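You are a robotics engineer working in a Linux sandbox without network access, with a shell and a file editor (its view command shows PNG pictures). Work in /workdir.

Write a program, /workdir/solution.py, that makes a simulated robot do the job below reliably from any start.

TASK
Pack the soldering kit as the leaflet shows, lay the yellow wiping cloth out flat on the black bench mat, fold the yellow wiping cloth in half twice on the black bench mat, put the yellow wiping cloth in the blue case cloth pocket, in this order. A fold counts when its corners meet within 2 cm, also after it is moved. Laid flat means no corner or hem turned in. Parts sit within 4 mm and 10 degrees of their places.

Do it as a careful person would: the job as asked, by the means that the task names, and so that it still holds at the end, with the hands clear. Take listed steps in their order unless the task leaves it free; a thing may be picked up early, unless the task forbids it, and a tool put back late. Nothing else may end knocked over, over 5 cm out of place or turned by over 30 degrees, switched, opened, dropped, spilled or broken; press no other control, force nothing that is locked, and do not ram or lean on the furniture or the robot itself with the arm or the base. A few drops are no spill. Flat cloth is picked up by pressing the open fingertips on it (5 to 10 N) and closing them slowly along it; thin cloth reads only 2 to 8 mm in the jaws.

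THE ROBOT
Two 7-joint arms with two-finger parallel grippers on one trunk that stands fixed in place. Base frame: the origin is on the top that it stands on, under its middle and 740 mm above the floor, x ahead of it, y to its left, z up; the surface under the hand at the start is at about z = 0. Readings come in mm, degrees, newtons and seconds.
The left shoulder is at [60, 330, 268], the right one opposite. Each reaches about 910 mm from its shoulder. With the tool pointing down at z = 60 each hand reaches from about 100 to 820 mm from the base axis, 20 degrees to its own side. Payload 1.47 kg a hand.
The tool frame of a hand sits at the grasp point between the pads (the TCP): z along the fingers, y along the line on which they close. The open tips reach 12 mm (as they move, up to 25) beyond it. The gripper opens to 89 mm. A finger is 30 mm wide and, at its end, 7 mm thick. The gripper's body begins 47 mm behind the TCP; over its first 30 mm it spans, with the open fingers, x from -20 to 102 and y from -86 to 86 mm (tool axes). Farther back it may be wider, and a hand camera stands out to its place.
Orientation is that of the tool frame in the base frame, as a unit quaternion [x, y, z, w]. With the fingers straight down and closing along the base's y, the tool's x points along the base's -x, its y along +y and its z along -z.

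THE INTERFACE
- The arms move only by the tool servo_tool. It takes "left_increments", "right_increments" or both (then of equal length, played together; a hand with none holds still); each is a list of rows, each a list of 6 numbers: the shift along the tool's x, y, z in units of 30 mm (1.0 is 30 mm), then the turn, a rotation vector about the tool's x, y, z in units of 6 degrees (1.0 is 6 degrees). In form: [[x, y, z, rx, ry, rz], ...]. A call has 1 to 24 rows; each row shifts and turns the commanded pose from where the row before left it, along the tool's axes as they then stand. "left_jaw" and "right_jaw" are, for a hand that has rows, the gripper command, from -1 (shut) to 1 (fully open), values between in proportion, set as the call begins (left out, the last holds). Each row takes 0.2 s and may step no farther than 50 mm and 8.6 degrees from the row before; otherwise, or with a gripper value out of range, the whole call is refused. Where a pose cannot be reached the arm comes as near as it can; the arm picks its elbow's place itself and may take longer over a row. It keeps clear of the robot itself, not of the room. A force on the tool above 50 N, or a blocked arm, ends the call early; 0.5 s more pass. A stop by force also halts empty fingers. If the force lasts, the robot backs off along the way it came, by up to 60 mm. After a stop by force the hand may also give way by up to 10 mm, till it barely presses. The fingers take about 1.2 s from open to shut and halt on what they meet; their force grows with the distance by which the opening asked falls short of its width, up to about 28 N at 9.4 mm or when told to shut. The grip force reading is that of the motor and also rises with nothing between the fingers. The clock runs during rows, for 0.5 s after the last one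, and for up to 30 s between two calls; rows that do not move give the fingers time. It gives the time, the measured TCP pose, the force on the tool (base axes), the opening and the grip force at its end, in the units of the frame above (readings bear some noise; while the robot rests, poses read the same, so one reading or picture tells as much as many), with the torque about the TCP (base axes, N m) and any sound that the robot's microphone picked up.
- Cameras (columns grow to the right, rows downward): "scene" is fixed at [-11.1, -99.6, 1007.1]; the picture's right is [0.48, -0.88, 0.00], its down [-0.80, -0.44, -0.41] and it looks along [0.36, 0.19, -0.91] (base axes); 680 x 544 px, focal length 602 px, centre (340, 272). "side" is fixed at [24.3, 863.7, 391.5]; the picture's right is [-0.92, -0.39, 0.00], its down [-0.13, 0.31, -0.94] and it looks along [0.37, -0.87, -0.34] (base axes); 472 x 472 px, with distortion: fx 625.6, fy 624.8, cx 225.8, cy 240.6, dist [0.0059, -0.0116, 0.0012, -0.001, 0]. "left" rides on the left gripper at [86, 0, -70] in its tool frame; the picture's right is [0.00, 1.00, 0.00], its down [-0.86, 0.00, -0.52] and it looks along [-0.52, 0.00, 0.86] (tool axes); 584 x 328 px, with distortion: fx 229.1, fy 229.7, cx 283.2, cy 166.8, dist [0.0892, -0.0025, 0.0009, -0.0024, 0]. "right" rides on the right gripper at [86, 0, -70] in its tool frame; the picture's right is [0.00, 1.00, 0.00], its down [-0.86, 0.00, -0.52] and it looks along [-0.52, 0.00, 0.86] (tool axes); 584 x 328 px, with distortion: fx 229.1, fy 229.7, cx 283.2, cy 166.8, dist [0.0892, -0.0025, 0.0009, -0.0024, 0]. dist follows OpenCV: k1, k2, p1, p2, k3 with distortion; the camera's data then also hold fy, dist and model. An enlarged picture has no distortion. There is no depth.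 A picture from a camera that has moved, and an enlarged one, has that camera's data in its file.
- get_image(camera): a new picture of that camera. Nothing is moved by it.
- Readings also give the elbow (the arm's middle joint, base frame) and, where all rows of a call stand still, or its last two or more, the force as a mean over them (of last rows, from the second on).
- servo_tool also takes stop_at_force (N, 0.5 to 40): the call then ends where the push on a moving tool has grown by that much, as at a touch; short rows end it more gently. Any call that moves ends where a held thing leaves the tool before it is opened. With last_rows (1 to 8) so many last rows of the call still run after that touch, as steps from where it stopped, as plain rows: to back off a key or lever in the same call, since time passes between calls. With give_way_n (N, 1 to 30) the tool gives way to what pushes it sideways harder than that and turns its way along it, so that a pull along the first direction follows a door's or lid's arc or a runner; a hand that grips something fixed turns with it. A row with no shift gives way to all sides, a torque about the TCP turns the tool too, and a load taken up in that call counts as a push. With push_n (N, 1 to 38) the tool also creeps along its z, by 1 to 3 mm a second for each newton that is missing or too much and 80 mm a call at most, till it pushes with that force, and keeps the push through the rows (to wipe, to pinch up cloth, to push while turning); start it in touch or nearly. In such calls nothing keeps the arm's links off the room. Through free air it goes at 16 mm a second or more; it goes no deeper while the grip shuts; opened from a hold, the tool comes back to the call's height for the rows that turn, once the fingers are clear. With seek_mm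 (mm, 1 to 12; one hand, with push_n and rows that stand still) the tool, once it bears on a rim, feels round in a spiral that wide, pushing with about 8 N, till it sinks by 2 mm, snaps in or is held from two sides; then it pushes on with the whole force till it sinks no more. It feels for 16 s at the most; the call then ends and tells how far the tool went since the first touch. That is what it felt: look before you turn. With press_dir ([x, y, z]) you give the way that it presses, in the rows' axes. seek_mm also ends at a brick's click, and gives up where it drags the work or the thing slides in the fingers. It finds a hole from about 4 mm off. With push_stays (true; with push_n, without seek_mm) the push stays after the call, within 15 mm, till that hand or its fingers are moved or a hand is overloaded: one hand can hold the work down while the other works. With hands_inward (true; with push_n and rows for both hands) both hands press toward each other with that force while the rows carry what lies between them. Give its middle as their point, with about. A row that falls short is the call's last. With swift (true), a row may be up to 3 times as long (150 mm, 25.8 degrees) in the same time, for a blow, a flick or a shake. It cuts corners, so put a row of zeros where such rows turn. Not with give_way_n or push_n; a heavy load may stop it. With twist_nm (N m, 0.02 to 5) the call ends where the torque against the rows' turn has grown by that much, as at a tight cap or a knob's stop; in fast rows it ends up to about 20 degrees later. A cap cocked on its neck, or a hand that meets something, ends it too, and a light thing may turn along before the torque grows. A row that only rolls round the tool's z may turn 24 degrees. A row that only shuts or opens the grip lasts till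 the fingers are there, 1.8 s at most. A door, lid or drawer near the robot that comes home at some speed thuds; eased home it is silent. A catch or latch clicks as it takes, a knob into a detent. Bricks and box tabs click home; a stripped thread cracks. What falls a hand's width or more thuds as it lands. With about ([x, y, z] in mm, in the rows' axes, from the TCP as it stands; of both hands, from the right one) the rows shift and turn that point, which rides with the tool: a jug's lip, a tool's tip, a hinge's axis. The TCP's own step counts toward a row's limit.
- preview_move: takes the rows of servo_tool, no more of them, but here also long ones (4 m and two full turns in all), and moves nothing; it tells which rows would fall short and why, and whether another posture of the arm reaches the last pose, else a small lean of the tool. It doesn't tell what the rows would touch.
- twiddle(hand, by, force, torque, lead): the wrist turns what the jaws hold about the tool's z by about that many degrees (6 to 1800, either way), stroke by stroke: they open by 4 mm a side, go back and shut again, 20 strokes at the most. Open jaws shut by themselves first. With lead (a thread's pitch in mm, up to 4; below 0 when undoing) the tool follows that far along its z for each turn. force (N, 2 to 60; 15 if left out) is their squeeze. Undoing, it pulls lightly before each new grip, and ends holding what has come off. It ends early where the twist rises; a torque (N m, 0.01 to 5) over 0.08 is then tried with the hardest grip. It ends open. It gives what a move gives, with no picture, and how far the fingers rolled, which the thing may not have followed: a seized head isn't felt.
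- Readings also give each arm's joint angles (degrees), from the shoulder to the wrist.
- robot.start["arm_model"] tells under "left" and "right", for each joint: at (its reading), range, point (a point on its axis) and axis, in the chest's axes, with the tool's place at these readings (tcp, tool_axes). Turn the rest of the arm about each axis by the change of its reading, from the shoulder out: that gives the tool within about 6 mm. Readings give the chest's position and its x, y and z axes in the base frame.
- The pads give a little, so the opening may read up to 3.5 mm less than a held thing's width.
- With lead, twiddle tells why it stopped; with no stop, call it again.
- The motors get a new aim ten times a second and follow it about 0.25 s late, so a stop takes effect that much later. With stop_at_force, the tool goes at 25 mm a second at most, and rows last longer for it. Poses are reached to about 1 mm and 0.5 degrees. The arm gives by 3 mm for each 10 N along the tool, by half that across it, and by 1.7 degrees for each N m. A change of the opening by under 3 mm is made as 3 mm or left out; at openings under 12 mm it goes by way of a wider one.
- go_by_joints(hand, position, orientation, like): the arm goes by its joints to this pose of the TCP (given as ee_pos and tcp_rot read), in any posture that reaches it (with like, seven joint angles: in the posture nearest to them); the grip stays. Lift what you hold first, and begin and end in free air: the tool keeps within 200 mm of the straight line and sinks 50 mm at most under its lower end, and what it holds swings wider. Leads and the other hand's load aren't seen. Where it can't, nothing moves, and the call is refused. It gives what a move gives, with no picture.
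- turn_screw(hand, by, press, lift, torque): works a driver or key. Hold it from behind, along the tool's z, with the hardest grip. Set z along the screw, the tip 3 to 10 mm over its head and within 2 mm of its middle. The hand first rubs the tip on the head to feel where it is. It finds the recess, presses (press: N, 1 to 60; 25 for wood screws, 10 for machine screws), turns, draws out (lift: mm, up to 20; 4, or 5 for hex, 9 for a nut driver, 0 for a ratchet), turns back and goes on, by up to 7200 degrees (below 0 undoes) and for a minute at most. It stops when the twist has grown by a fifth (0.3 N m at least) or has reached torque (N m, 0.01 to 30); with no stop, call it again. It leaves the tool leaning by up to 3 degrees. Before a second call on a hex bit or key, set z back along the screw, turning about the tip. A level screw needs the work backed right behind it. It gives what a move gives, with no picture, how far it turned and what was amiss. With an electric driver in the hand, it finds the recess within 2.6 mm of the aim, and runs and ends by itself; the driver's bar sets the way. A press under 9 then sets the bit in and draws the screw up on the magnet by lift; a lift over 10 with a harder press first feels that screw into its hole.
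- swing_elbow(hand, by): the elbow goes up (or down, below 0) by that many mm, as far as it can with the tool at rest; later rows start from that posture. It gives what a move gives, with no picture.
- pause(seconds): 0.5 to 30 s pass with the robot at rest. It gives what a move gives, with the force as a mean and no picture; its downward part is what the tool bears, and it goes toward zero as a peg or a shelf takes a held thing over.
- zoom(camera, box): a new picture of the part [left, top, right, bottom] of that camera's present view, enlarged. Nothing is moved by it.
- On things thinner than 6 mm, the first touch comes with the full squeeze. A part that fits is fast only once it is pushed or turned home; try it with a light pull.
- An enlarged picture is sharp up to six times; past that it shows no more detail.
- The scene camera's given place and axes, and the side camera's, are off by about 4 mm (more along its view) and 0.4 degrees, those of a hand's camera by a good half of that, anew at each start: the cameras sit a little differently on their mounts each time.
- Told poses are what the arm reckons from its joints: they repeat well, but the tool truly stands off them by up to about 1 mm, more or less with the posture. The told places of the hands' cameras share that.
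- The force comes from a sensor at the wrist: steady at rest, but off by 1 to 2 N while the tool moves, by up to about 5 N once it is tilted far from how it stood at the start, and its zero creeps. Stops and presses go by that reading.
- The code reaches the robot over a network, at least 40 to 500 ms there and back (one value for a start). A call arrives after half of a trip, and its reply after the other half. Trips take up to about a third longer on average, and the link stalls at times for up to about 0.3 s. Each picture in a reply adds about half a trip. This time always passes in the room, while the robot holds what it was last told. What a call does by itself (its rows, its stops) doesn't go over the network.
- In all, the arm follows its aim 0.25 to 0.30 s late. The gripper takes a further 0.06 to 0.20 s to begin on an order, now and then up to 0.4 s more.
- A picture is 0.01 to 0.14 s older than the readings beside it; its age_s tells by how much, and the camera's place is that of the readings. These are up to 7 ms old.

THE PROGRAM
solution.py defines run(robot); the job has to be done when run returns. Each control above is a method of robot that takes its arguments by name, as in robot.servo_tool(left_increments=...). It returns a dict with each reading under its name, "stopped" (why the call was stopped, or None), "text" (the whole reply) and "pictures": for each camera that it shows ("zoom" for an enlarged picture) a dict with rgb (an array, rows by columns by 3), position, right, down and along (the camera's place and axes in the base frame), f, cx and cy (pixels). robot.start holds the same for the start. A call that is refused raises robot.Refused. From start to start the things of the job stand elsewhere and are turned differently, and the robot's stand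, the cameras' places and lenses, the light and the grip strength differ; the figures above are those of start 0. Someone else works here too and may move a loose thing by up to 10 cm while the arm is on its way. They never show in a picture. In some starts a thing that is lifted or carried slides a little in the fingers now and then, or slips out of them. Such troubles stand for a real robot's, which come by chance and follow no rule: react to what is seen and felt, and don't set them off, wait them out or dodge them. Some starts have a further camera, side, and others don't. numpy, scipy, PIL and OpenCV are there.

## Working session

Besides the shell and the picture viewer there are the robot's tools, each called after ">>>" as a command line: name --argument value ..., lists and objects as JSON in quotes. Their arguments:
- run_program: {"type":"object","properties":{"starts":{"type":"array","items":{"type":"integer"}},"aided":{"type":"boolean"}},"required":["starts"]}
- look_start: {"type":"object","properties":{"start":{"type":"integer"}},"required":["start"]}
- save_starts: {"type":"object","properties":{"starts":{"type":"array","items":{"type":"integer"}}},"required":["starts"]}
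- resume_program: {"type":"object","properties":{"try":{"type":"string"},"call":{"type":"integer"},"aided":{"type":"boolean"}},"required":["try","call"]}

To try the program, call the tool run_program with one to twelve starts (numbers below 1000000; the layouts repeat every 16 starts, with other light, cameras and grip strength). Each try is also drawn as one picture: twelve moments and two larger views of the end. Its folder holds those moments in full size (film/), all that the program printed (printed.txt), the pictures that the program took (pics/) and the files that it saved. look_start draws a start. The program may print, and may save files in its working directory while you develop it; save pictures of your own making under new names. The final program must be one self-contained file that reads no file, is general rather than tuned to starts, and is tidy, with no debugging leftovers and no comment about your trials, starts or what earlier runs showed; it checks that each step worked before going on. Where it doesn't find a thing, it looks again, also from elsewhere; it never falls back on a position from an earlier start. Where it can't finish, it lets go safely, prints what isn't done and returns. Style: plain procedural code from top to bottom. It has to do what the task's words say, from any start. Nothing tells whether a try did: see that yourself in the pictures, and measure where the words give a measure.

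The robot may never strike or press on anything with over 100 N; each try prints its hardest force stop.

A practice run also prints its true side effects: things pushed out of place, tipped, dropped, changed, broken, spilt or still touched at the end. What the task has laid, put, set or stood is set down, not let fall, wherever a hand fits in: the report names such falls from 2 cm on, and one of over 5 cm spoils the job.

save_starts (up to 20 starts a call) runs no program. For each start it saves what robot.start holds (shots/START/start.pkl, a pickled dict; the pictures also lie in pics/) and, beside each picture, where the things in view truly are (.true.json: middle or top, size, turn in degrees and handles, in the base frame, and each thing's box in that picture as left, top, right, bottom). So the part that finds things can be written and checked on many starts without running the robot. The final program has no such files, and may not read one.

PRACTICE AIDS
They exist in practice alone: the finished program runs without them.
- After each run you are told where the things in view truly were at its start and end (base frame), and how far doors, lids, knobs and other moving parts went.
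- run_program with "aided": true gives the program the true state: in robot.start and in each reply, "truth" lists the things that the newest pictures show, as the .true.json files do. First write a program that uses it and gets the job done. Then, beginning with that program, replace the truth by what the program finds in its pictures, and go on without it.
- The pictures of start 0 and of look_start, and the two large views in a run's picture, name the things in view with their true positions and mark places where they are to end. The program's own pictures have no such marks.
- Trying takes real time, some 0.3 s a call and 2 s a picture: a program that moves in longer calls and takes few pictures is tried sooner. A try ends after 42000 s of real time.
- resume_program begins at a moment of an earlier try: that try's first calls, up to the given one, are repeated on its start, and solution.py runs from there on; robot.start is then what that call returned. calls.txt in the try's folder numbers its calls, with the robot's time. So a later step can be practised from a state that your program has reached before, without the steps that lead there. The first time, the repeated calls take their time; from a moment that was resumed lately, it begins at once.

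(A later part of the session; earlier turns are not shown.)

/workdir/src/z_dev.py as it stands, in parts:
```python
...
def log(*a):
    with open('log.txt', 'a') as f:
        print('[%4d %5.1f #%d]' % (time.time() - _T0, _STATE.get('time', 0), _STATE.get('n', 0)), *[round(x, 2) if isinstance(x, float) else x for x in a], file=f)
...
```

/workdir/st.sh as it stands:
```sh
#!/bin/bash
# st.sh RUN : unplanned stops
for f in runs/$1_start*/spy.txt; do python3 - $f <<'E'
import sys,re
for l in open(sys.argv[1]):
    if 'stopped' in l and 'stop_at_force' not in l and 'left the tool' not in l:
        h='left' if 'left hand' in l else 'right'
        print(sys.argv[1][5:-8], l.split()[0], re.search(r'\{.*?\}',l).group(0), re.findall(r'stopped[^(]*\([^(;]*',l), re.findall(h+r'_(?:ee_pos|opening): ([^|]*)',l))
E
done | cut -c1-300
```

>>> run_program --starts '[8,22,41,49,68,90,99,125,139,149,175,183]' --aided true

```text
start 8: the program ran to its end; ended at 879 s after 461 calls; force stops 3, the hardest at 50 N; side effects: none; picture: runs/040_start8/film.png
truly, at the start (base frame, mm): orange gas can middle [393.0, 209.0, 55.0], turned 156.0 degrees; heat gel bottle middle [258.0, 232.0, 40.0], turned -124.0 degrees; red fitting brush middle [275.0, 175.0, 13.0], turned -90.0 degrees; blue fitting brush middle [278.0, 135.0, 13.0], turned -90.0 degrees; small flux tin middle [440.0, 27.0, 18.0], turned -74.0 degrees; green solder reel middle [411.0, 129.0, 23.0], turned -109.0 degrees; red tape spool middle [297.0, 6.0, 14.0], turned -52.0 degrees; brown abrasive block middle [185.0, 56.0, 15.0], turned 13.0 degrees; small olive box middle [153.0, 169.0, 16.0], turned -138.0 degrees; yellow wiping cloth middle [262.0, -131.0, 9.0], its own corners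 [[128.0, -57.0, 1.0], [123.0, -239.0, 1.0], [396.0, -259.0, 1.0], [395.0, -24.0, 3.0]], 63% lying open; black bench mat top [322.0, 100.0, 2.0], turned 90.0 degrees; blue case cloth pocket top [431.0, 430.0, 4.0], turned 90.0 degrees; blue soldering case middle [345.0, 430.0, 19.0], turned -90.0 degrees; soldering kit leaflet middle [595.0, 90.0, 133.0], turned -90.0 degrees; yellow pipe tail middle [363.0, -286.0, 49.0], turned 90.0 degrees; blue pipe tail middle [311.0, -286.0, 49.0], turned 90.0 degrees
truly, at the end (base frame, mm): orange gas can middle [316.0, 505.0, 57.0], turned 156.0 degrees; heat gel bottle middle [314.0, 444.0, 42.0], turned -124.0 degrees; red fitting brush middle [314.0, 392.0, 64.0], turned -180.0 degrees; blue fitting brush middle [315.0, 348.0, 64.0], turned -167.0 degrees; small flux tin middle [253.0, 501.0, 20.0], turned -75.0 degrees; green solder reel middle [252.0, 426.0, 25.0], turned -109.0 degrees; red tape spool middle [252.0, 357.0, 16.0], turned -50.0 degrees; brown abrasive block middle [196.0, 477.0, 17.0], turned 90.0 degrees; small olive box middle [196.0, 376.0, 18.0], turned 90.0 degrees; yellow wiping cloth middle [421.0, 427.0, 9.0], its own corners [[495.0, 355.0, 17.0], [477.0, 342.0, 5.0], [479.0, 338.0, 6.0], [489.0, 356.0, 15.0]], 27% lying open; black bench mat top [322.0, 100.0, 2.0], turned 90.0 degrees; blue case cloth pocket top [431.0, 430.0, 4.0], turned 90.0 degrees; manifold leaflet middle [509.0, -570.0, 133.0], turned -90.0 degrees; yellow valve handle middle [188.0, -610.0, 10.0], turned -99.0 degrees; blue soldering case middle [345.0, 430.0, 19.0], turned -90.0 degrees; push-fit stop end middle [194.0, -453.0, 15.0], turned 90.0 degrees

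start 22: the program ran to its end; ended at 426 s after 290 calls; force stops 5, the hardest at 50 N; side effects: none; picture: runs/040_start22/film.png
truly, at the start (base frame, mm): orange gas can middle [426.0, -42.0, 55.0], turned -14.0 degrees; heat gel bottle middle [400.0, 42.0, 40.0], turned 58.0 degrees; red fitting brush middle [299.0, 78.0, 13.0], turned -91.0 degrees; blue fitting brush middle [295.0, 28.0, 13.0], turned -90.0 degrees; small flux tin middle [338.0, -61.0, 18.0], turned -90.0 degrees; green solder reel middle [388.0, 146.0, 23.0], turned -134.0 degrees; red tape spool middle [233.0, -70.0, 14.0], turned 8.0 degrees; brown abrasive block middle [169.0, -12.0, 15.0], turned 106.0 degrees; small olive box middle [293.0, 140.0, 16.0], turned -148.0 degrees; yellow wiping cloth middle [309.0, -221.0, 6.0], its own corners [[175.0, -148.0, 3.0], [168.0, -327.0, 1.0], [441.0, -354.0, 1.0], [446.0, -119.0, 4.0]], 64% lying open; black bench mat top [322.0, 0.0, 2.0], turned 90.0 degrees; blue case cloth pocket top [431.0, 330.0, 4.0], turned 90.0 degrees; yellow pipe tail middle [363.0, -386.0, 49.0], turned 90.0 degrees; blue pipe tail middle [311.0, -386.0, 49.0], turned 90.0 degrees; soldering kit leaflet middle [595.0, -10.0, 133.0], turned -90.0 degrees; red pipe tail middle [259.0, -386.0, 49.0], turned 90.0 degrees
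truly, at the end (base frame, mm): orange gas can middle [315.0, 404.0, 57.0], turned -14.0 degrees; heat gel bottle middle [315.0, 343.0, 42.0], turned 62.0 degrees; red fitting brush middle [315.0, 292.0, 64.0], turned -177.0 degrees; blue fitting brush middle [315.0, 247.0, 64.0], turned -176.0 degrees; small flux tin middle [255.0, 399.0, 20.0], turned -91.0 degrees; green solder reel middle [252.0, 326.0, 25.0], turned -134.0 degrees; red tape spool middle [251.0, 258.0, 16.0], turned 11.0 degrees; brown abrasive block middle [196.0, 379.0, 17.0], turned 91.0 degrees; small olive box middle [196.0, 276.0, 18.0], turned -90.0 degrees; yellow wiping cloth middle [309.0, -221.0, 6.0], its own corners [[175.0, -148.0, 3.0], [168.0, -327.0, 1.0], [441.0, -354.0, 1.0], [446.0, -119.0, 4.0]], 64% lying open; black bench mat top [322.0, 0.0, 2.0], turned 90.0 degrees; blue case cloth pocket top [431.0, 330.0, 4.0], turned 90.0 degrees; manifold leaflet middle [509.0, -670.0, 133.0], turned -90.0 degrees; new cartridge middle [205.0, 665.0, 30.0], turned 90.0 degrees; push-fit stop end middle [194.0, -553.0, 15.0], turned 90.0 degrees; blue pipe tail middle [311.0, -386.0, 49.0], turned 90.0 degrees
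Not done: the cloth could not be spread

start 41: the program ran to its end; ended at 982 s after 535 calls; force stops 0; side effects: none; picture: runs/040_start41/film.png
truly, at the start (base frame, mm): orange gas can middle [422.0, 76.0, 55.0], turned -108.0 degrees; heat gel bottle middle [442.0, 143.0, 40.0], turned -30.0 degrees; red fitting brush middle [272.0, 73.0, 13.0], turned -88.0 degrees; blue fitting brush middle [283.0, 17.0, 13.0], turned -102.0 degrees; small flux tin middle [434.0, -56.0, 18.0], turned -84.0 degrees; green solder reel middle [345.0, 158.0, 23.0], turned -143.0 degrees; red tape spool middle [342.0, -101.0, 14.0], turned 2.0 degrees; brown abrasive block middle [157.0, -32.0, 15.0], turned 14.0 degrees; small olive box middle [204.0, 136.0, 16.0], turned -97.0 degrees; yellow wiping cloth middle [309.0, -221.0, 6.0], its own corners [[175.0, -148.0, 3.0], [168.0, -327.0, 1.0], [441.0, -354.0, 1.0], [446.0, -119.0, 4.0]], 64% lying open; black bench mat top [322.0, 0.0, 2.0], turned 90.0 degrees; blue case cloth pocket top [431.0, 330.0, 4.0], turned 90.0 degrees; soldering kit leaflet middle [595.0, -10.0, 133.0], turned -90.0 degrees; yellow pipe tail middle [363.0, -386.0, 49.0], turned 90.0 degrees; blue soldering case middle [345.0, 330.0, 19.0], turned -90.0 degrees; blue pipe tail middle [311.0, -386.0, 49.0], turned 90.0 degrees
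truly, at the end (base frame, mm): orange gas can middle [315.0, 404.0, 57.0], turned -111.0 degrees; heat gel bottle middle [315.0, 343.0, 42.0], turned -31.0 degrees; red fitting brush middle [315.0, 293.0, 64.0], turned 177.0 degrees; blue fitting brush middle [315.0, 248.0, 64.0], turned 178.0 degrees; small flux tin middle [253.0, 400.0, 20.0], turned -84.0 degrees; green solder reel middle [252.0, 327.0, 25.0], turned -143.0 degrees; red tape spool middle [253.0, 257.0, 16.0], turned 16.0 degrees; brown abrasive block middle [196.0, 377.0, 17.0], turned 90.0 degrees; small olive box middle [195.0, 276.0, 18.0], turned -90.0 degrees; yellow wiping cloth middle [367.0, -18.0, 5.0], its own corners [[190.0, 117.0, 3.0], [285.0, -209.0, 2.0], [507.0, -150.0, 1.0], [446.0, 166.0, 3.0]], 88% lying open; black bench mat top [322.0, 0.0, 2.0], turned 90.0 degrees; blue case cloth pocket top [431.0, 330.0, 4.0], turned 90.0 degrees; manifold leaflet middle [509.0, -670.0, 133.0], turned -90.0 degrees; new cartridge middle [205.0, 665.0, 30.0], turned 90.0 degrees; pressure reducer leaflet middle [468.0, 805.0, 133.0], turned -90.0 degrees; blue pipe tail middle [311.0, -386.0, 49.0], turned 90.0 degrees
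Not done: the cloth does not lie flat

start 49: the program ran to its end; ended at 741 s after 459 calls; force stops 0; side effects: none; picture: runs/040_start49/film.png
truly, at the start (base frame, mm): orange gas can middle [440.0, -15.0, 55.0], turned 139.0 degrees; heat gel bottle middle [247.0, -41.0, 40.0], turned -171.0 degrees; red fitting brush middle [275.0, 75.0, 13.0], turned -90.0 degrees; blue fitting brush middle [287.0, 26.0, 13.0], turned -93.0 degrees; small flux tin middle [424.0, 115.0, 18.0], turned -41.0 degrees; green solder reel middle [227.0, 134.0, 23.0], turned 167.0 degrees; red tape spool middle [327.0, 139.0, 14.0], turned 10.0 degrees; brown abrasive block middle [147.0, 41.0, 15.0], turned 78.0 degrees; small olive box middle [148.0, 140.0, 16.0], turned -98.0 degrees; yellow wiping cloth middle [303.0, -231.0, 9.0], its own corners [[169.0, -156.0, 3.0], [162.0, -336.0, 1.0], [435.0, -362.0, 1.0], [440.0, -127.0, 3.0]], 64% lying open; black bench mat top [322.0, 0.0, 2.0], turned 90.0 degrees; blue case cloth pocket top [431.0, 330.0, 4.0], turned 90.0 degrees; soldering kit leaflet middle [595.0, -10.0, 133.0], turned -90.0 degrees; blue soldering case middle [345.0, 330.0, 19.0], turned -90.0 degrees; yellow pipe tail middle [363.0, -386.0, 49.0], turned 90.0 degrees; blue pipe tail middle [311.0, -386.0, 49.0], turned 90.0 degrees
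truly, at the end (base frame, mm): orange gas can middle [314.0, 405.0, 57.0], turned 138.0 degrees; heat gel bottle middle [315.0, 342.0, 42.0], turned -171.0 degrees; red fitting brush middle [315.0, 293.0, 64.0], turned -179.0 degrees; blue fitting brush middle [315.0, 249.0, 64.0], turned -179.0 degrees; small flux tin middle [252.0, 401.0, 20.0], turned -111.0 degrees; green solder reel middle [252.0, 327.0, 25.0], turned 168.0 degrees; red tape spool middle [254.0, 258.0, 16.0], turned 11.0 degrees; brown abrasive block middle [195.0, 378.0, 17.0], turned 89.0 degrees; small olive box middle [195.0, 276.0, 18.0], turned -88.0 degrees; yellow wiping cloth middle [433.0, 320.0, 9.0], its own corners [[506.0, 256.0, 9.0], [502.0, 238.0, 5.0], [494.0, 228.0, 5.0], [477.0, 256.0, 10.0]], 27% lying open; black bench mat top [322.0, 0.0, 2.0], turned 90.0 degrees; blue case cloth pocket top [431.0, 330.0, 4.0], turned 90.0 degrees; manifold leaflet middle [509.0, -670.0, 133.0], turned -90.0 degrees; blue pipe tail middle [311.0, -386.0, 49.0], turned 90.0 degrees; yellow pipe tail middle [363.0, -386.0, 49.0], turned 90.0 degrees; push-fit stop end middle [182.0, -606.0, 15.0], turned 90.0 degrees

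start 68: the program ran to its end; ended at 650 s after 407 calls; force stops 0; side effects: none; picture: runs/040_start68/film.png
truly, at the start (base frame, mm): orange gas can middle [437.0, 115.0, 55.0], turned 47.0 degrees; heat gel bottle middle [234.0, 137.0, 40.0], turned 13.0 degrees; red fitting brush middle [278.0, 68.0, 13.0], turned -98.0 degrees; blue fitting brush middle [273.0, 4.0, 13.0], turned -80.0 degrees; small flux tin middle [424.0, -73.0, 18.0], turned 137.0 degrees; green solder reel middle [349.0, 143.0, 23.0], turned -91.0 degrees; red tape spool middle [253.0, -90.0, 14.0], turned -122.0 degrees; brown abrasive block middle [158.0, 26.0, 15.0], turned -56.0 degrees; small olive box middle [383.0, 38.0, 16.0], turned 100.0 degrees; yellow wiping cloth middle [309.0, -221.0, 6.0], its own corners [[175.0, -148.0, 3.0], [168.0, -327.0, 1.0], [441.0, -354.0, 1.0], [446.0, -119.0, 4.0]], 64% lying open; black bench mat top [322.0, 0.0, 2.0], turned 90.0 degrees; blue case cloth pocket top [431.0, 330.0, 4.0], turned 90.0 degrees; yellow pipe tail middle [363.0, -386.0, 49.0], turned 90.0 degrees; blue pipe tail middle [311.0, -386.0, 49.0], turned 90.0 degrees; white pipe liner middle [363.0, -434.0, 17.0], turned 90.0 degrees; soldering kit leaflet middle [595.0, -10.0, 133.0], turned -90.0 degrees
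truly, at the end (base frame, mm): orange gas can middle [315.0, 405.0, 57.0], turned 48.0 degrees; heat gel bottle middle [314.0, 343.0, 42.0], turned 13.0 degrees; red fitting brush middle [315.0, 292.0, 64.0], turned -180.0 degrees; blue fitting brush middle [316.0, 248.0, 64.0], turned -180.0 degrees; small flux tin middle [253.0, 400.0, 20.0], turned 137.0 degrees; green solder reel middle [252.0, 326.0, 25.0], turned -91.0 degrees; red tape spool middle [251.0, 257.0, 16.0], turned -123.0 degrees; brown abrasive block middle [196.0, 378.0, 17.0], turned -90.0 degrees; small olive box middle [195.0, 275.0, 18.0], turned 90.0 degrees; yellow wiping cloth middle [425.0, 318.0, 12.0], its own corners [[486.0, 235.0, 17.0], [478.0, 244.0, 5.0], [496.0, 257.0, 5.0], [483.0, 239.0, 12.0]], 25% lying open; black bench mat top [322.0, 0.0, 2.0], turned 90.0 degrees; blue case cloth pocket top [431.0, 330.0, 4.0], turned 90.0 degrees; manifold leaflet middle [509.0, -670.0, 133.0], turned -90.0 degrees; new cartridge middle [205.0, 665.0, 30.0], turned 90.0 degrees; push-fit stop end middle [194.0, -553.0, 15.0], turned 90.0 degrees; blue pipe tail middle [311.0, -386.0, 49.0], turned 90.0 degrees

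start 90: the program ran to its end; ended at 688 s after 393 calls; force stops 0; side effects: none; picture: runs/040_start90/film.png
truly, at the start (base frame, mm): orange gas can middle [400.0, 23.0, 55.0], turned 100.0 degrees; heat gel bottle middle [413.0, 119.0, 40.0], turned 48.0 degrees; red fitting brush middle [272.0, 64.0, 13.0], turned -105.0 degrees; blue fitting brush middle [273.0, -33.0, 13.0], turned -107.0 degrees; small flux tin middle [423.0, -58.0, 18.0], turned -27.0 degrees; green solder reel middle [290.0, 146.0, 23.0], turned 38.0 degrees; red tape spool middle [149.0, 45.0, 14.0], turned -128.0 degrees; brown abrasive block middle [146.0, -36.0, 15.0], turned 162.0 degrees; small olive box middle [182.0, 160.0, 16.0], turned 69.0 degrees; yellow wiping cloth middle [309.0, -221.0, 6.0], its own corners [[175.0, -148.0, 3.0], [168.0, -327.0, 1.0], [441.0, -354.0, 1.0], [446.0, -119.0, 4.0]], 64% lying open; black bench mat top [322.0, 0.0, 2.0], turned 90.0 degrees; blue case cloth pocket top [431.0, 330.0, 4.0], turned 90.0 degrees; blue soldering case middle [345.0, 330.0, 19.0], turned -90.0 degrees; yellow pipe tail middle [363.0, -386.0, 49.0], turned 90.0 degrees; blue pipe tail middle [311.0, -386.0, 49.0], turned 90.0 degrees; soldering kit leaflet middle [595.0, -10.0, 133.0], turned -90.0 degrees
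truly, at the end (base frame, mm): orange gas can middle [314.0, 405.0, 57.0], turned 92.0 degrees; heat gel bottle middle [315.0, 343.0, 42.0], turned 48.0 degrees; red fitting brush middle [314.0, 292.0, 64.0], turned -178.0 degrees; blue fitting brush middle [315.0, 247.0, 64.0], turned 180.0 degrees; small flux tin middle [251.0, 399.0, 20.0], turned -29.0 degrees; green solder reel middle [252.0, 327.0, 25.0], turned 38.0 degrees; red tape spool middle [253.0, 257.0, 16.0], turned -132.0 degrees; brown abrasive block middle [196.0, 378.0, 17.0], turned 91.0 degrees; small olive box middle [197.0, 276.0, 18.0], turned 90.0 degrees; yellow wiping cloth middle [423.0, 323.0, 9.0], its own corners [[499.0, 262.0, 13.0], [485.0, 238.0, 5.0], [487.0, 235.0, 6.0], [494.0, 258.0, 12.0]], 28% lying open; black bench mat top [322.0, 0.0, 2.0], turned 90.0 degrees; blue case cloth pocket top [431.0, 330.0, 4.0], turned 90.0 degrees; manifold leaflet middle [509.0, -670.0, 133.0], turned -90.0 degrees; new cartridge middle [205.0, 665.0, 30.0], turned 90.0 degrees; pressure reducer leaflet middle [468.0, 805.0, 133.0], turned -90.0 degrees; push-fit stop end middle [194.0, -553.0, 15.0], turned 90.0 degrees

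start 99: the program ran to its end; ended at 766 s after 533 calls; force stops 2, the hardest at 50 N; side effects: none; picture: runs/040_start99/film.png
truly, at the start (base frame, mm): orange gas can middle [390.0, 125.0, 55.0], turned 40.0 degrees; heat gel bottle middle [376.0, 191.0, 40.0], turned 178.0 degrees; red fitting brush middle [274.0, 161.0, 13.0], turned -105.0 degrees; blue fitting brush middle [271.0, 101.0, 13.0], turned -94.0 degrees; small flux tin middle [361.0, 23.0, 18.0], turned -59.0 degrees; green solder reel middle [417.0, 264.0, 23.0], turned 90.0 degrees; red tape spool middle [172.0, 187.0, 14.0], turned -177.0 degrees; brown abrasive block middle [213.0, 31.0, 15.0], turned -50.0 degrees; small olive box middle [217.0, 251.0, 16.0], turned -154.0 degrees; yellow wiping cloth middle [256.0, -123.0, 10.0], its own corners [[124.0, -45.0, 1.0], [117.0, -227.0, 1.0], [390.0, -250.0, 1.0], [392.0, -16.0, 3.0]], 64% lying open; black bench mat top [323.0, 100.0, 2.0], turned 90.0 degrees; blue case cloth pocket top [431.0, 430.0, 4.0], turned 90.0 degrees; soldering kit leaflet middle [595.0, 90.0, 133.0], turned -90.0 degrees; blue soldering case middle [345.0, 430.0, 19.0], turned -90.0 degrees; yellow pipe tail middle [363.0, -286.0, 49.0], turned 90.0 degrees; blue pipe tail middle [311.0, -286.0, 49.0], turned 90.0 degrees
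truly, at the end (base frame, mm): orange gas can middle [314.0, 505.0, 57.0], turned 42.0 degrees; heat gel bottle middle [314.0, 444.0, 42.0], turned 178.0 degrees; red fitting brush middle [314.0, 392.0, 64.0], turned -146.0 degrees; blue fitting brush middle [314.0, 348.0, 64.0], turned -166.0 degrees; small flux tin middle [252.0, 500.0, 20.0], turned -57.0 degrees; green solder reel middle [252.0, 425.0, 25.0], turned 90.0 degrees; red tape spool middle [253.0, 357.0, 16.0], turned 154.0 degrees; brown abrasive block middle [197.0, 477.0, 17.0], turned -90.0 degrees; small olive box middle [197.0, 374.0, 18.0], turned -91.0 degrees; yellow wiping cloth middle [421.0, 414.0, 9.0], its own corners [[485.0, 339.0, 17.0], [488.0, 339.0, 5.0], [487.0, 327.0, 6.0], [487.0, 335.0, 17.0]], 28% lying open; black bench mat top [323.0, 100.0, 2.0], turned 90.0 degrees; blue case cloth pocket top [431.0, 430.0, 4.0], turned 90.0 degrees; manifold leaflet middle [509.0, -570.0, 133.0], turned -90.0 degrees; push-fit stop end middle [194.0, -559.0, 15.0], turned 90.0 degrees; yellow valve handle middle [188.0, -610.0, 10.0], turned -99.0 degrees; push-fit stop end middle [182.0, -506.0, 15.0], turned 90.0 degrees

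start 125: the program ran to its end; ended at 409 s after 204 calls; force stops 0; side effects: none; picture: runs/040_start125/film.png
truly, at the start (base frame, mm): orange gas can middle [250.0, 136.0, 55.0], turned -14.0 degrees; heat gel bottle middle [410.0, 127.0, 40.0], turned 23.0 degrees; red fitting brush middle [288.0, 69.0, 13.0], turned -89.0 degrees; blue fitting brush middle [286.0, -2.0, 13.0], turned -90.0 degrees; small flux tin middle [402.0, 57.0, 18.0], turned -2.0 degrees; green solder reel middle [356.0, -70.0, 23.0], turned 85.0 degrees; red tape spool middle [153.0, 45.0, 14.0], turned 54.0 degrees; brown abrasive block middle [247.0, -91.0, 15.0], turned -33.0 degrees; small olive box middle [165.0, 146.0, 16.0], turned -16.0 degrees; yellow wiping cloth middle [339.0, -221.0, 10.0], its own corners [[208.0, -139.0, 3.0], [196.0, -319.0, 1.0], [468.0, -352.0, 1.0], [479.0, -119.0, 3.0]], 64% lying open; black bench mat top [322.0, 0.0, 2.0], turned 90.0 degrees; blue case cloth pocket top [431.0, 330.0, 4.0], turned 90.0 degrees; soldering kit leaflet middle [595.0, -10.0, 133.0], turned -90.0 degrees; blue soldering case middle [345.0, 330.0, 19.0], turned -90.0 degrees; yellow pipe tail middle [363.0, -386.0, 49.0], turned 90.0 degrees; blue pipe tail middle [311.0, -386.0, 49.0], turned 90.0 degrees
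truly, at the end (base frame, mm): orange gas can middle [315.0, 405.0, 57.0], turned -23.0 degrees; heat gel bottle middle [315.0, 343.0, 42.0], turned 23.0 degrees; red fitting brush middle [355.0, 120.0, 27.0], turned 31.0 degrees; blue fitting brush middle [286.0, -2.0, 13.0], turned -90.0 degrees; small flux tin middle [402.0, 57.0, 18.0], turned -2.0 degrees; green solder reel middle [356.0, -70.0, 23.0], turned 85.0 degrees; red tape spool middle [153.0, 45.0, 14.0], turned 54.0 degrees; brown abrasive block middle [247.0, -91.0, 15.0], turned -33.0 degrees; small olive box middle [263.0, 119.0, 16.0], turned -15.0 degrees; yellow wiping cloth middle [339.0, -221.0, 10.0], its own corners [[208.0, -139.0, 3.0], [196.0, -319.0, 1.0], [468.0, -352.0, 1.0], [479.0, -119.0, 3.0]], 64% lying open; black bench mat top [322.0, 0.0, 2.0], turned 90.0 degrees; blue case cloth pocket top [431.0, 330.0, 4.0], turned 90.0 degrees; manifold leaflet middle [509.0, -670.0, 133.0], turned -90.0 degrees; blue pipe tail middle [311.0, -386.0, 49.0], turned 90.0 degrees; yellow pipe tail middle [363.0, -386.0, 49.0], turned 90.0 degrees; push-fit stop end middle [182.0, -606.0, 15.0], turned 90.0 degrees
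Not done: the red brush could not be set down again

start 139: the program ran to its end; ended at 855 s after 568 calls; force stops 0; side effects: none; picture: runs/040_start139/film.png
truly, at the start (base frame, mm): orange gas can middle [417.0, -236.0, 55.0], turned -126.0 degrees; heat gel bottle middle [177.0, -150.0, 40.0], turned 168.0 degrees; red fitting brush middle [275.0, -120.0, 13.0], turned -89.0 degrees; blue fitting brush middle [278.0, -178.0, 13.0], turned -83.0 degrees; small flux tin middle [385.0, -162.0, 18.0], turned 90.0 degrees; green solder reel middle [430.0, -90.0, 23.0], turned 159.0 degrees; red tape spool middle [346.0, -257.0, 14.0], turned 71.0 degrees; brown abrasive block middle [208.0, -238.0, 15.0], turned 170.0 degrees; small olive box middle [268.0, -49.0, 16.0], turned -135.0 degrees; yellow wiping cloth middle [309.0, -421.0, 6.0], its own corners [[175.0, -348.0, 3.0], [168.0, -527.0, 1.0], [441.0, -554.0, 1.0], [446.0, -319.0, 4.0]], 64% lying open; black bench mat top [323.0, -200.0, 2.0], turned 90.0 degrees; blue case cloth pocket top [431.0, 130.0, 4.0], turned 90.0 degrees; soldering kit leaflet middle [595.0, -210.0, 133.0], turned -90.0 degrees; yellow pipe tail middle [363.0, -586.0, 49.0], turned 90.0 degrees; blue pipe tail middle [311.0, -586.0, 49.0], turned 90.0 degrees; red pipe tail middle [259.0, -586.0, 49.0], turned 90.0 degrees
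truly, at the end (base frame, mm): orange gas can middle [316.0, 203.0, 57.0], turned -127.0 degrees; heat gel bottle middle [315.0, 143.0, 42.0], turned 167.0 degrees; red fitting brush middle [316.0, 91.0, 64.0], turned 172.0 degrees; blue fitting brush middle [316.0, 48.0, 64.0], turned 175.0 degrees; small flux tin middle [254.0, 201.0, 20.0], turned 89.0 degrees; green solder reel middle [254.0, 126.0, 25.0], turned 160.0 degrees; red tape spool middle [255.0, 57.0, 16.0], turned 88.0 degrees; brown abrasive block middle [197.0, 177.0, 17.0], turned 90.0 degrees; small olive box middle [196.0, 76.0, 18.0], turned -90.0 degrees; yellow wiping cloth middle [345.0, -202.0, 5.0], its own corners [[184.0, -50.0, 5.0], [238.0, -383.0, 4.0], [485.0, -343.0, 3.0], [443.0, -28.0, 3.0]], 90% lying open; black bench mat top [323.0, -200.0, 2.0], turned 90.0 degrees; blue case cloth pocket top [432.0, 130.0, 4.0], turned 90.0 degrees; pressure reducer leaflet middle [468.0, 605.0, 133.0], turned -90.0 degrees; blue pipe tail middle [311.0, -586.0, 49.0], turned 90.0 degrees; yellow pipe tail middle [363.0, -586.0, 49.0], turned 90.0 degrees; red pipe tail middle [259.0, -586.0, 49.0], turned 90.0 degrees
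Not done: the cloth does not lie flat

start 149: the program ran to its end; ended at 590 s after 400 calls; force stops 0; side effects: none; picture: runs/040_start149/film.png
truly, at the start (base frame, mm): orange gas can middle [144.0, -132.0, 54.0], turned -35.0 degrees; heat gel bottle middle [379.0, -120.0, 40.0], turned -20.0 degrees; red fitting brush middle [277.0, -82.0, 13.0], turned -87.0 degrees; blue fitting brush middle [264.0, -140.0, 13.0], turned -89.0 degrees; small flux tin middle [361.0, -231.0, 18.0], turned -56.0 degrees; green solder reel middle [396.0, -12.0, 23.0], turned 59.0 degrees; red tape spool middle [308.0, -8.0, 14.0], turned 142.0 degrees; brown abrasive block middle [266.0, -235.0, 15.0], turned 95.0 degrees; small olive box middle [193.0, 25.0, 16.0], turned -14.0 degrees; yellow wiping cloth middle [296.0, -385.0, 9.0], its own corners [[164.0, -305.0, 3.0], [154.0, -486.0, 1.0], [426.0, -516.0, 1.0], [434.0, -282.0, 3.0]], 64% lying open; black bench mat top [323.0, -150.0, 2.0], turned 90.0 degrees; blue case cloth pocket top [431.0, 180.0, 4.0], turned 90.0 degrees; soldering kit leaflet middle [595.0, -160.0, 133.0], turned -90.0 degrees; yellow pipe tail middle [363.0, -536.0, 49.0], turned 90.0 degrees; blue pipe tail middle [311.0, -536.0, 49.0], turned 90.0 degrees; red pipe tail middle [259.0, -536.0, 49.0], turned 90.0 degrees
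truly, at the end (base frame, mm): orange gas can middle [315.0, 253.0, 57.0], turned -33.0 degrees; heat gel bottle middle [315.0, 193.0, 42.0], turned -20.0 degrees; red fitting brush middle [316.0, 142.0, 64.0], turned 176.0 degrees; blue fitting brush middle [316.0, 98.0, 64.0], turned 178.0 degrees; small flux tin middle [253.0, 250.0, 20.0], turned -58.0 degrees; green solder reel middle [253.0, 177.0, 25.0], turned 59.0 degrees; red tape spool middle [252.0, 108.0, 16.0], turned 156.0 degrees; brown abrasive block middle [196.0, 228.0, 17.0], turned 90.0 degrees; small olive box middle [196.0, 125.0, 18.0], turned -90.0 degrees; yellow wiping cloth middle [444.0, 173.0, 12.0], its own corners [[509.0, 85.0, 9.0], [490.0, 97.0, 5.0], [506.0, 106.0, 5.0], [513.0, 94.0, 9.0]], 25% lying open; black bench mat top [323.0, -150.0, 2.0], turned 90.0 degrees; blue case cloth pocket top [432.0, 180.0, 4.0], turned 90.0 degrees; pressure reducer leaflet middle [469.0, 655.0, 133.0], turned -90.0 degrees; blue pipe tail middle [311.0, -536.0, 49.0], turned 90.0 degrees; yellow pipe tail middle [363.0, -536.0, 49.0], turned 90.0 degrees; red pipe tail middle [259.0, -536.0, 49.0], turned 90.0 degrees

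start 175: the program ran to its end; ended at 579 s after 366 calls; force stops 0; side effects: none; picture: runs/040_start175/film.png
truly, at the start (base frame, mm): orange gas can middle [439.0, -145.0, 55.0], turned 21.0 degrees; heat gel bottle middle [458.0, 14.0, 40.0], turned 153.0 degrees; red fitting brush middle [272.0, -26.0, 13.0], turned -97.0 degrees; blue fitting brush middle [237.0, -79.0, 13.0], turned -85.0 degrees; small flux tin middle [353.0, -159.0, 18.0], turned -89.0 degrees; green solder reel middle [388.0, -37.0, 23.0], turned -59.0 degrees; red tape spool middle [203.0, 37.0, 14.0], turned -10.0 degrees; brown abrasive block middle [301.0, 50.0, 15.0], turned -175.0 degrees; small olive box middle [260.0, -192.0, 16.0], turned -12.0 degrees; yellow wiping cloth middle [309.0, -321.0, 6.0], its own corners [[175.0, -248.0, 3.0], [168.0, -427.0, 1.0], [441.0, -454.0, 1.0], [446.0, -219.0, 4.0]], 64% lying open; black bench mat top [323.0, -100.0, 2.0], turned 90.0 degrees; blue case cloth pocket top [431.0, 230.0, 4.0], turned 90.0 degrees; yellow pipe tail middle [363.0, -486.0, 49.0], turned 90.0 degrees; blue pipe tail middle [311.0, -486.0, 49.0], turned 90.0 degrees; soldering kit leaflet middle [595.0, -110.0, 133.0], turned -90.0 degrees; red pipe tail middle [259.0, -486.0, 49.0], turned 90.0 degrees
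truly, at the end (base frame, mm): orange gas can middle [316.0, 304.0, 57.0], turned 21.0 degrees; heat gel bottle middle [315.0, 243.0, 42.0], turned 154.0 degrees; red fitting brush middle [315.0, 193.0, 64.0], turned -179.0 degrees; blue fitting brush middle [314.0, 147.0, 64.0], turned -177.0 degrees; small flux tin middle [253.0, 300.0, 20.0], turned -90.0 degrees; green solder reel middle [252.0, 227.0, 25.0], turned -59.0 degrees; red tape spool middle [253.0, 157.0, 16.0], turned -11.0 degrees; brown abrasive block middle [196.0, 279.0, 17.0], turned 90.0 degrees; small olive box middle [196.0, 175.0, 18.0], turned -90.0 degrees; yellow wiping cloth middle [422.0, 225.0, 9.0], its own corners [[499.0, 165.0, 15.0], [487.0, 142.0, 5.0], [491.0, 141.0, 5.0], [491.0, 151.0, 16.0]], 27% lying open; black bench mat top [323.0, -100.0, 2.0], turned 90.0 degrees; blue case cloth pocket top [431.0, 230.0, 4.0], turned 90.0 degrees; pressure reducer leaflet middle [468.0, 705.0, 133.0], turned -90.0 degrees; blue pipe tail middle [311.0, -486.0, 49.0], turned 90.0 degrees; yellow pipe tail middle [363.0, -486.0, 49.0], turned 90.0 degrees; red pipe tail middle [259.0, -486.0, 49.0], turned 90.0 degrees

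start 183: the program ran to its end; ended at 636 s after 423 calls; force stops 0; side effects: none; picture: runs/040_start183/film.png
truly, at the start (base frame, mm): orange gas can middle [412.0, 37.0, 55.0], turned 143.0 degrees; heat gel bottle middle [316.0, 139.0, 40.0], turned -6.0 degrees; red fitting brush middle [275.0, 75.0, 13.0], turned -90.0 degrees; blue fitting brush middle [299.0, 27.0, 13.0], turned -87.0 degrees; small flux tin middle [343.0, -44.0, 18.0], turned 78.0 degrees; green solder reel middle [194.0, 127.0, 23.0], turned 86.0 degrees; red tape spool middle [417.0, 113.0, 14.0], turned -161.0 degrees; brown abrasive block middle [213.0, -64.0, 15.0], turned -103.0 degrees; small olive box middle [252.0, 148.0, 16.0], turned -88.0 degrees; yellow wiping cloth middle [321.0, -236.0, 10.0], its own corners [[188.0, -158.0, 3.0], [180.0, -338.0, 1.0], [453.0, -365.0, 1.0], [459.0, -132.0, 3.0]], 64% lying open; black bench mat top [322.0, 0.0, 2.0], turned 90.0 degrees; blue case cloth pocket top [431.0, 330.0, 4.0], turned 90.0 degrees; blue soldering case middle [345.0, 330.0, 19.0], turned -90.0 degrees; yellow pipe tail middle [363.0, -386.0, 49.0], turned 90.0 degrees; soldering kit leaflet middle [595.0, -10.0, 133.0], turned -90.0 degrees; blue pipe tail middle [311.0, -386.0, 49.0], turned 90.0 degrees
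truly, at the end (base frame, mm): orange gas can middle [315.0, 405.0, 57.0], turned 145.0 degrees; heat gel bottle middle [314.0, 343.0, 42.0], turned -6.0 degrees; red fitting brush middle [314.0, 293.0, 64.0], turned -177.0 degrees; blue fitting brush middle [315.0, 248.0, 64.0], turned -176.0 degrees; small flux tin middle [253.0, 401.0, 20.0], turned 79.0 degrees; green solder reel middle [252.0, 327.0, 25.0], turned 86.0 degrees; red tape spool middle [254.0, 258.0, 16.0], turned -163.0 degrees; brown abrasive block middle [196.0, 379.0, 17.0], turned 90.0 degrees; small olive box middle [196.0, 276.0, 18.0], turned -90.0 degrees; yellow wiping cloth middle [418.0, 318.0, 9.0], its own corners [[486.0, 248.0, 18.0], [484.0, 236.0, 5.0], [475.0, 225.0, 8.0], [482.0, 251.0, 15.0]], 27% lying open; black bench mat top [322.0, 0.0, 2.0], turned 90.0 degrees; blue case cloth pocket top [431.0, 330.0, 4.0], turned 90.0 degrees; manifold leaflet middle [509.0, -670.0, 133.0], turned -90.0 degrees; push-fit stop end middle [194.0, -553.0, 15.0], turned 90.0 degrees; blue pipe tail middle [311.0, -386.0, 49.0], turned 90.0 degrees; yellow pipe tail middle [363.0, -386.0, 49.0], turned 90.0 degrees
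```

```bash
cd /workdir; cat > f3.py <<'E'
import sys,re,glob,numpy as np,itertools
T=lambda l:np.array([list(map(int,c.split(','))) for c in re.findall(r'\[(-?\d+, -?\d+, -?\d+)\]',l.split(' T ')[1])])
D=lambda c:int(round(max(np.linalg.norm(a-b) for a,b in itertools.combinations(c,2))))
def rel(c): return ' '.join('%s(%3d %3d %2d)'%(n,*(c[k]-c[1])) for n,k in (('C',2),('D',3),('A',0)))+' =%2d'%D(c)
for d in sorted(sum([glob.glob('runs/%s_start*'%r) for r in sys.argv[1:]],[]),key=lambda d:(d[:8],int(d.split('start')[1]))):
    L=[l for l in open(d+'/log.txt').read().split('\n') if l]
    F=[k for k,l in enumerate(L) if 'FOLDED' in l]
    name=d[5:].replace('_start','_').ljust(8)
    if len(F)<2: print(name,[l for l in L if 'rewinding' not in l][-1][:100]); continue
    P=lambda a,b:','.join(re.search(r'\(([\d.]+),',l).group(1) for l in L[a:b] if 'pinched' in l)
    S=lambda a,b:'!'*sum('STOP' in l for l in L[a:b])
    last=[l for l in L[F[1]:] if '] cloth' in l]
    try: print(name,(P(F[0],F[1])+S(F[0],F[1])).ljust(8),rel(T(L[F[1]-1])),'|',(P(F[1],len(L))+S(F[1],len(L))).ljust(5),' | '.join(rel(T(l)) for l in last),'' if any('] DONE' in l for l in L) else 'X')
    except Exception as e: print(name,'?',L[-1][:80])
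E
python3 f1.py 040; python3 f3.py 040; ./st.sh 040
```

```text
040_149   l x135.3 y 16.3 o0 33.5 sh  2.8/ 7 f 9.8  2.4| r x136.4 y 16.1 o0 42.0 sh  3.2/10 f10.5  2.4| AD [-3 -3  0] BC [-14  -1   0] 127 133 
040_175   l x137.4 y 17.5 o0 41.9 sh  2.6/ 5 f12.5  2.3| r x138.4 y 14.0 o0 41.6 sh  2.3/28 f12.2  2.3| AD [ 0  5 -2] BC [ 1  9 -1] 131 133 
040_183   l x135.1 y 11.4 o0 46.0 sh  2.8/ 4 f12.7  2.4| r x136.9 y 18.3 o0 46.8 sh  2.8/ 5 f14.5  2.8| AD [-2 17 -2] BC [14 18  0] 127 127 
040_49    l x127.6 y 12.1 o0 45.2 sh  2.5/28 f12.7  2.5| r x126.1 y 19.3 o0 46.0 sh  9.7/26 f11.0  9.7| AD [-2 15 -2] BC [15 15  0] 125 139 
040_68    l x139.8 y 16.4 o0 41.7 sh  2.7/ 4 f10.2  2.4| r x136.7 y 14.6 o0 41.7 sh  2.7/ 5 f10.3  2.4| AD [ 0  7 -3] BC [ 0  8 -1] 129 133 
040_8     l x135.0 y 14.1 o0 41.6 sh  2.5/28 f10.3  2.5| r x137.7 y 16.1 o0 41.2 sh  2.9/ 5 f10.3  2.5| AD [ 0  9 -2] BC [-1 11  0] 127 135 
040_90    l x138.5 y 17.2 o0 42.5 sh  2.5/12 f12.1  2.5| r x138.4 y 15.3 o0 41.8 sh  2.9/ 6 f 8.8  2.5| AD [ 3  8 -2] BC [-1  6 -1] 129 131 
040_99    l x138.7 y 13.7 o0 40.9 sh  2.8/ 5 f11.1  2.5| r x136.4 y 15.8 o0 41.7 sh  2.8/ 8 f10.4  2.5| AD [-1 10 -2] BC [-2 10 -1] 131 135 
040_8    4.8      C(  3  -8  1) D(  3  -5 15) A(  4  37 34) =56 | 4.0   C(  2  -4  1) D( 11  14 10) A( 17  13 12) =25 | C(  2  -4  1) D( 12  14 10) A( 18  13 12) =26 
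040_22   [1094 425.5 #290] NOT DONE the cloth could not be spread
040_41   [3812 980.4 #535] NOT DONE the cloth does not lie flat
040_49   4.4      C(-13 -15  0) D(-26  11  6) A( -7  17 33) =46 | 3.6   C( -8 -10  1) D(-26  17  5) A(  1  30 33) =52 | C( -8 -10  0) D(-25  18  5) A(  4  18  4) =33 
040_68   8.3,9.5,5.3! C(  9  10  0) D( -9 -20  8) A( -8 -23 12) =39 | 3.6   C( 17  14  0) D(  6  -4  6) A(  8  -8 12) =27 | C( 18  13  0) D(  5  -5  7) A(  8  -9 12) =27 
040_90   3.2      C(  3  -5  1) D(  0  -4 13) A( -5  -4 13) =14 | 4.3!  C(  2  -3  1) D(  9  21  9) A( 11  24 10) =30 | C(  2  -3  1) D(  9  20  7) A( 14  24  8) =30 
040_99   3.6      C(  2  -9  1) D( -4  -8 20) A(-11  -5 13) =22 | 8.7   C(  0 -12  1) D( -1  -4 13) A( -4   3 12) =19 | C( -1 -12  1) D( -1  -4 12) A( -3   0 12) =16 
040_125  [ 993 396.3 #199] NOT DONE the red brush could not be set down again
040_139  [3559 854.5 #568] NOT DONE the cloth does not lie flat
040_149  9.2,4.0  C( 16   2  0) D( 16 -16  9) A(  9  34 39) =59 | 3.2   C( 16  10  0) D( 23  -3  3) A( 19 -11  3) =23 | C( 16   9  0) D( 23  -3  4) A( 19 -12  4) =24 
040_175  3.3      C(  1  -6  1) D( -6  -7 20) A( -1  47 29) =60 | 3.6   C(  4  -2  0) D(  4   9 12) A( 12  23 11) =28 | C(  4  -1  0) D(  4   9 11) A( 12  23 10) =28 
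040_183  3.2      C(-12 -18  0) D( -6   2 13) A(-14 -11 17) =25 | 11.6  C( -9 -16  0) D( -3  15 11) A(  2  13 16) =35 | C( -9 -11  3) D( -2  15 10) A(  2  12 13) =28 
040_start22 #253 {'right_increments': 5} ['stopped in row 5 (right hand): the force on the tool passed its limit at 50 N '] ['[332.9, -602.5, 104.4] ', '0.0 ']
040_start22 #261 {'right_increments': 5} ['stopped in row 5 (right hand): the force on the tool passed its limit at 50 N '] ['[336.7, -597.7, 104.5] ', '0.0 ']
040_start22 #269 {'right_increments': 5} ['stopped in row 5 (right hand): the force on the tool passed its limit at 50 N '] ['[332.2, -596.2, 104.4] ', '0.0 ']
040_start22 #277 {'right_increments': 5} ['stopped in row 5 (right hand): the force on the tool passed its limit at 50 N '] ['[324.2, -602.1, 104.6] ', '0.0 ']
040_start22 #285 {'right_increments': 5} ['stopped in row 5 (right hand): the force on the tool passed its limit at 50 N '] ['[342.6, -608.1, 96.5] ', '0.0 ']
040_start8 #340 {'left_increments': 10, 'push_n': 5} ['stopped in row 1 (left hand): the force on the tool passed its limit at 50 N '] ['[204.1, -36.2, 28.0] ', '0.0 ']
040_start8 #354 {'left_increments': 10, 'push_n': 5} ['stopped in row 1 (left hand): the force on the tool passed its limit at 50 N '] ['[204.4, -40.3, 28.5] ', '0.0 ']
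040_start8 #367 {'left_increments': 4, 'push_n': 5} ['stopped in row 4 (left hand): the force on the tool passed its limit at 50 N '] ['[203.3, -43.8, 28.0] ', '0.0 ']
040_start99 #344 {'left_increments': 1, 'left_jaw': 0.3258426966292134} ['stopped in row 1 (left hand): the force on the tool passed its limit at 50 N '] ['[253.8, 502.1, 43.0] ', '52.4 ']
040_start99 #451 {'left_increments': 4, 'push_n': 5} ['stopped in row 4 (left hand): the force on the tool passed its limit at 50 N '] ['[202.7, -46.3, 28.3] ', '0.0 ']
```

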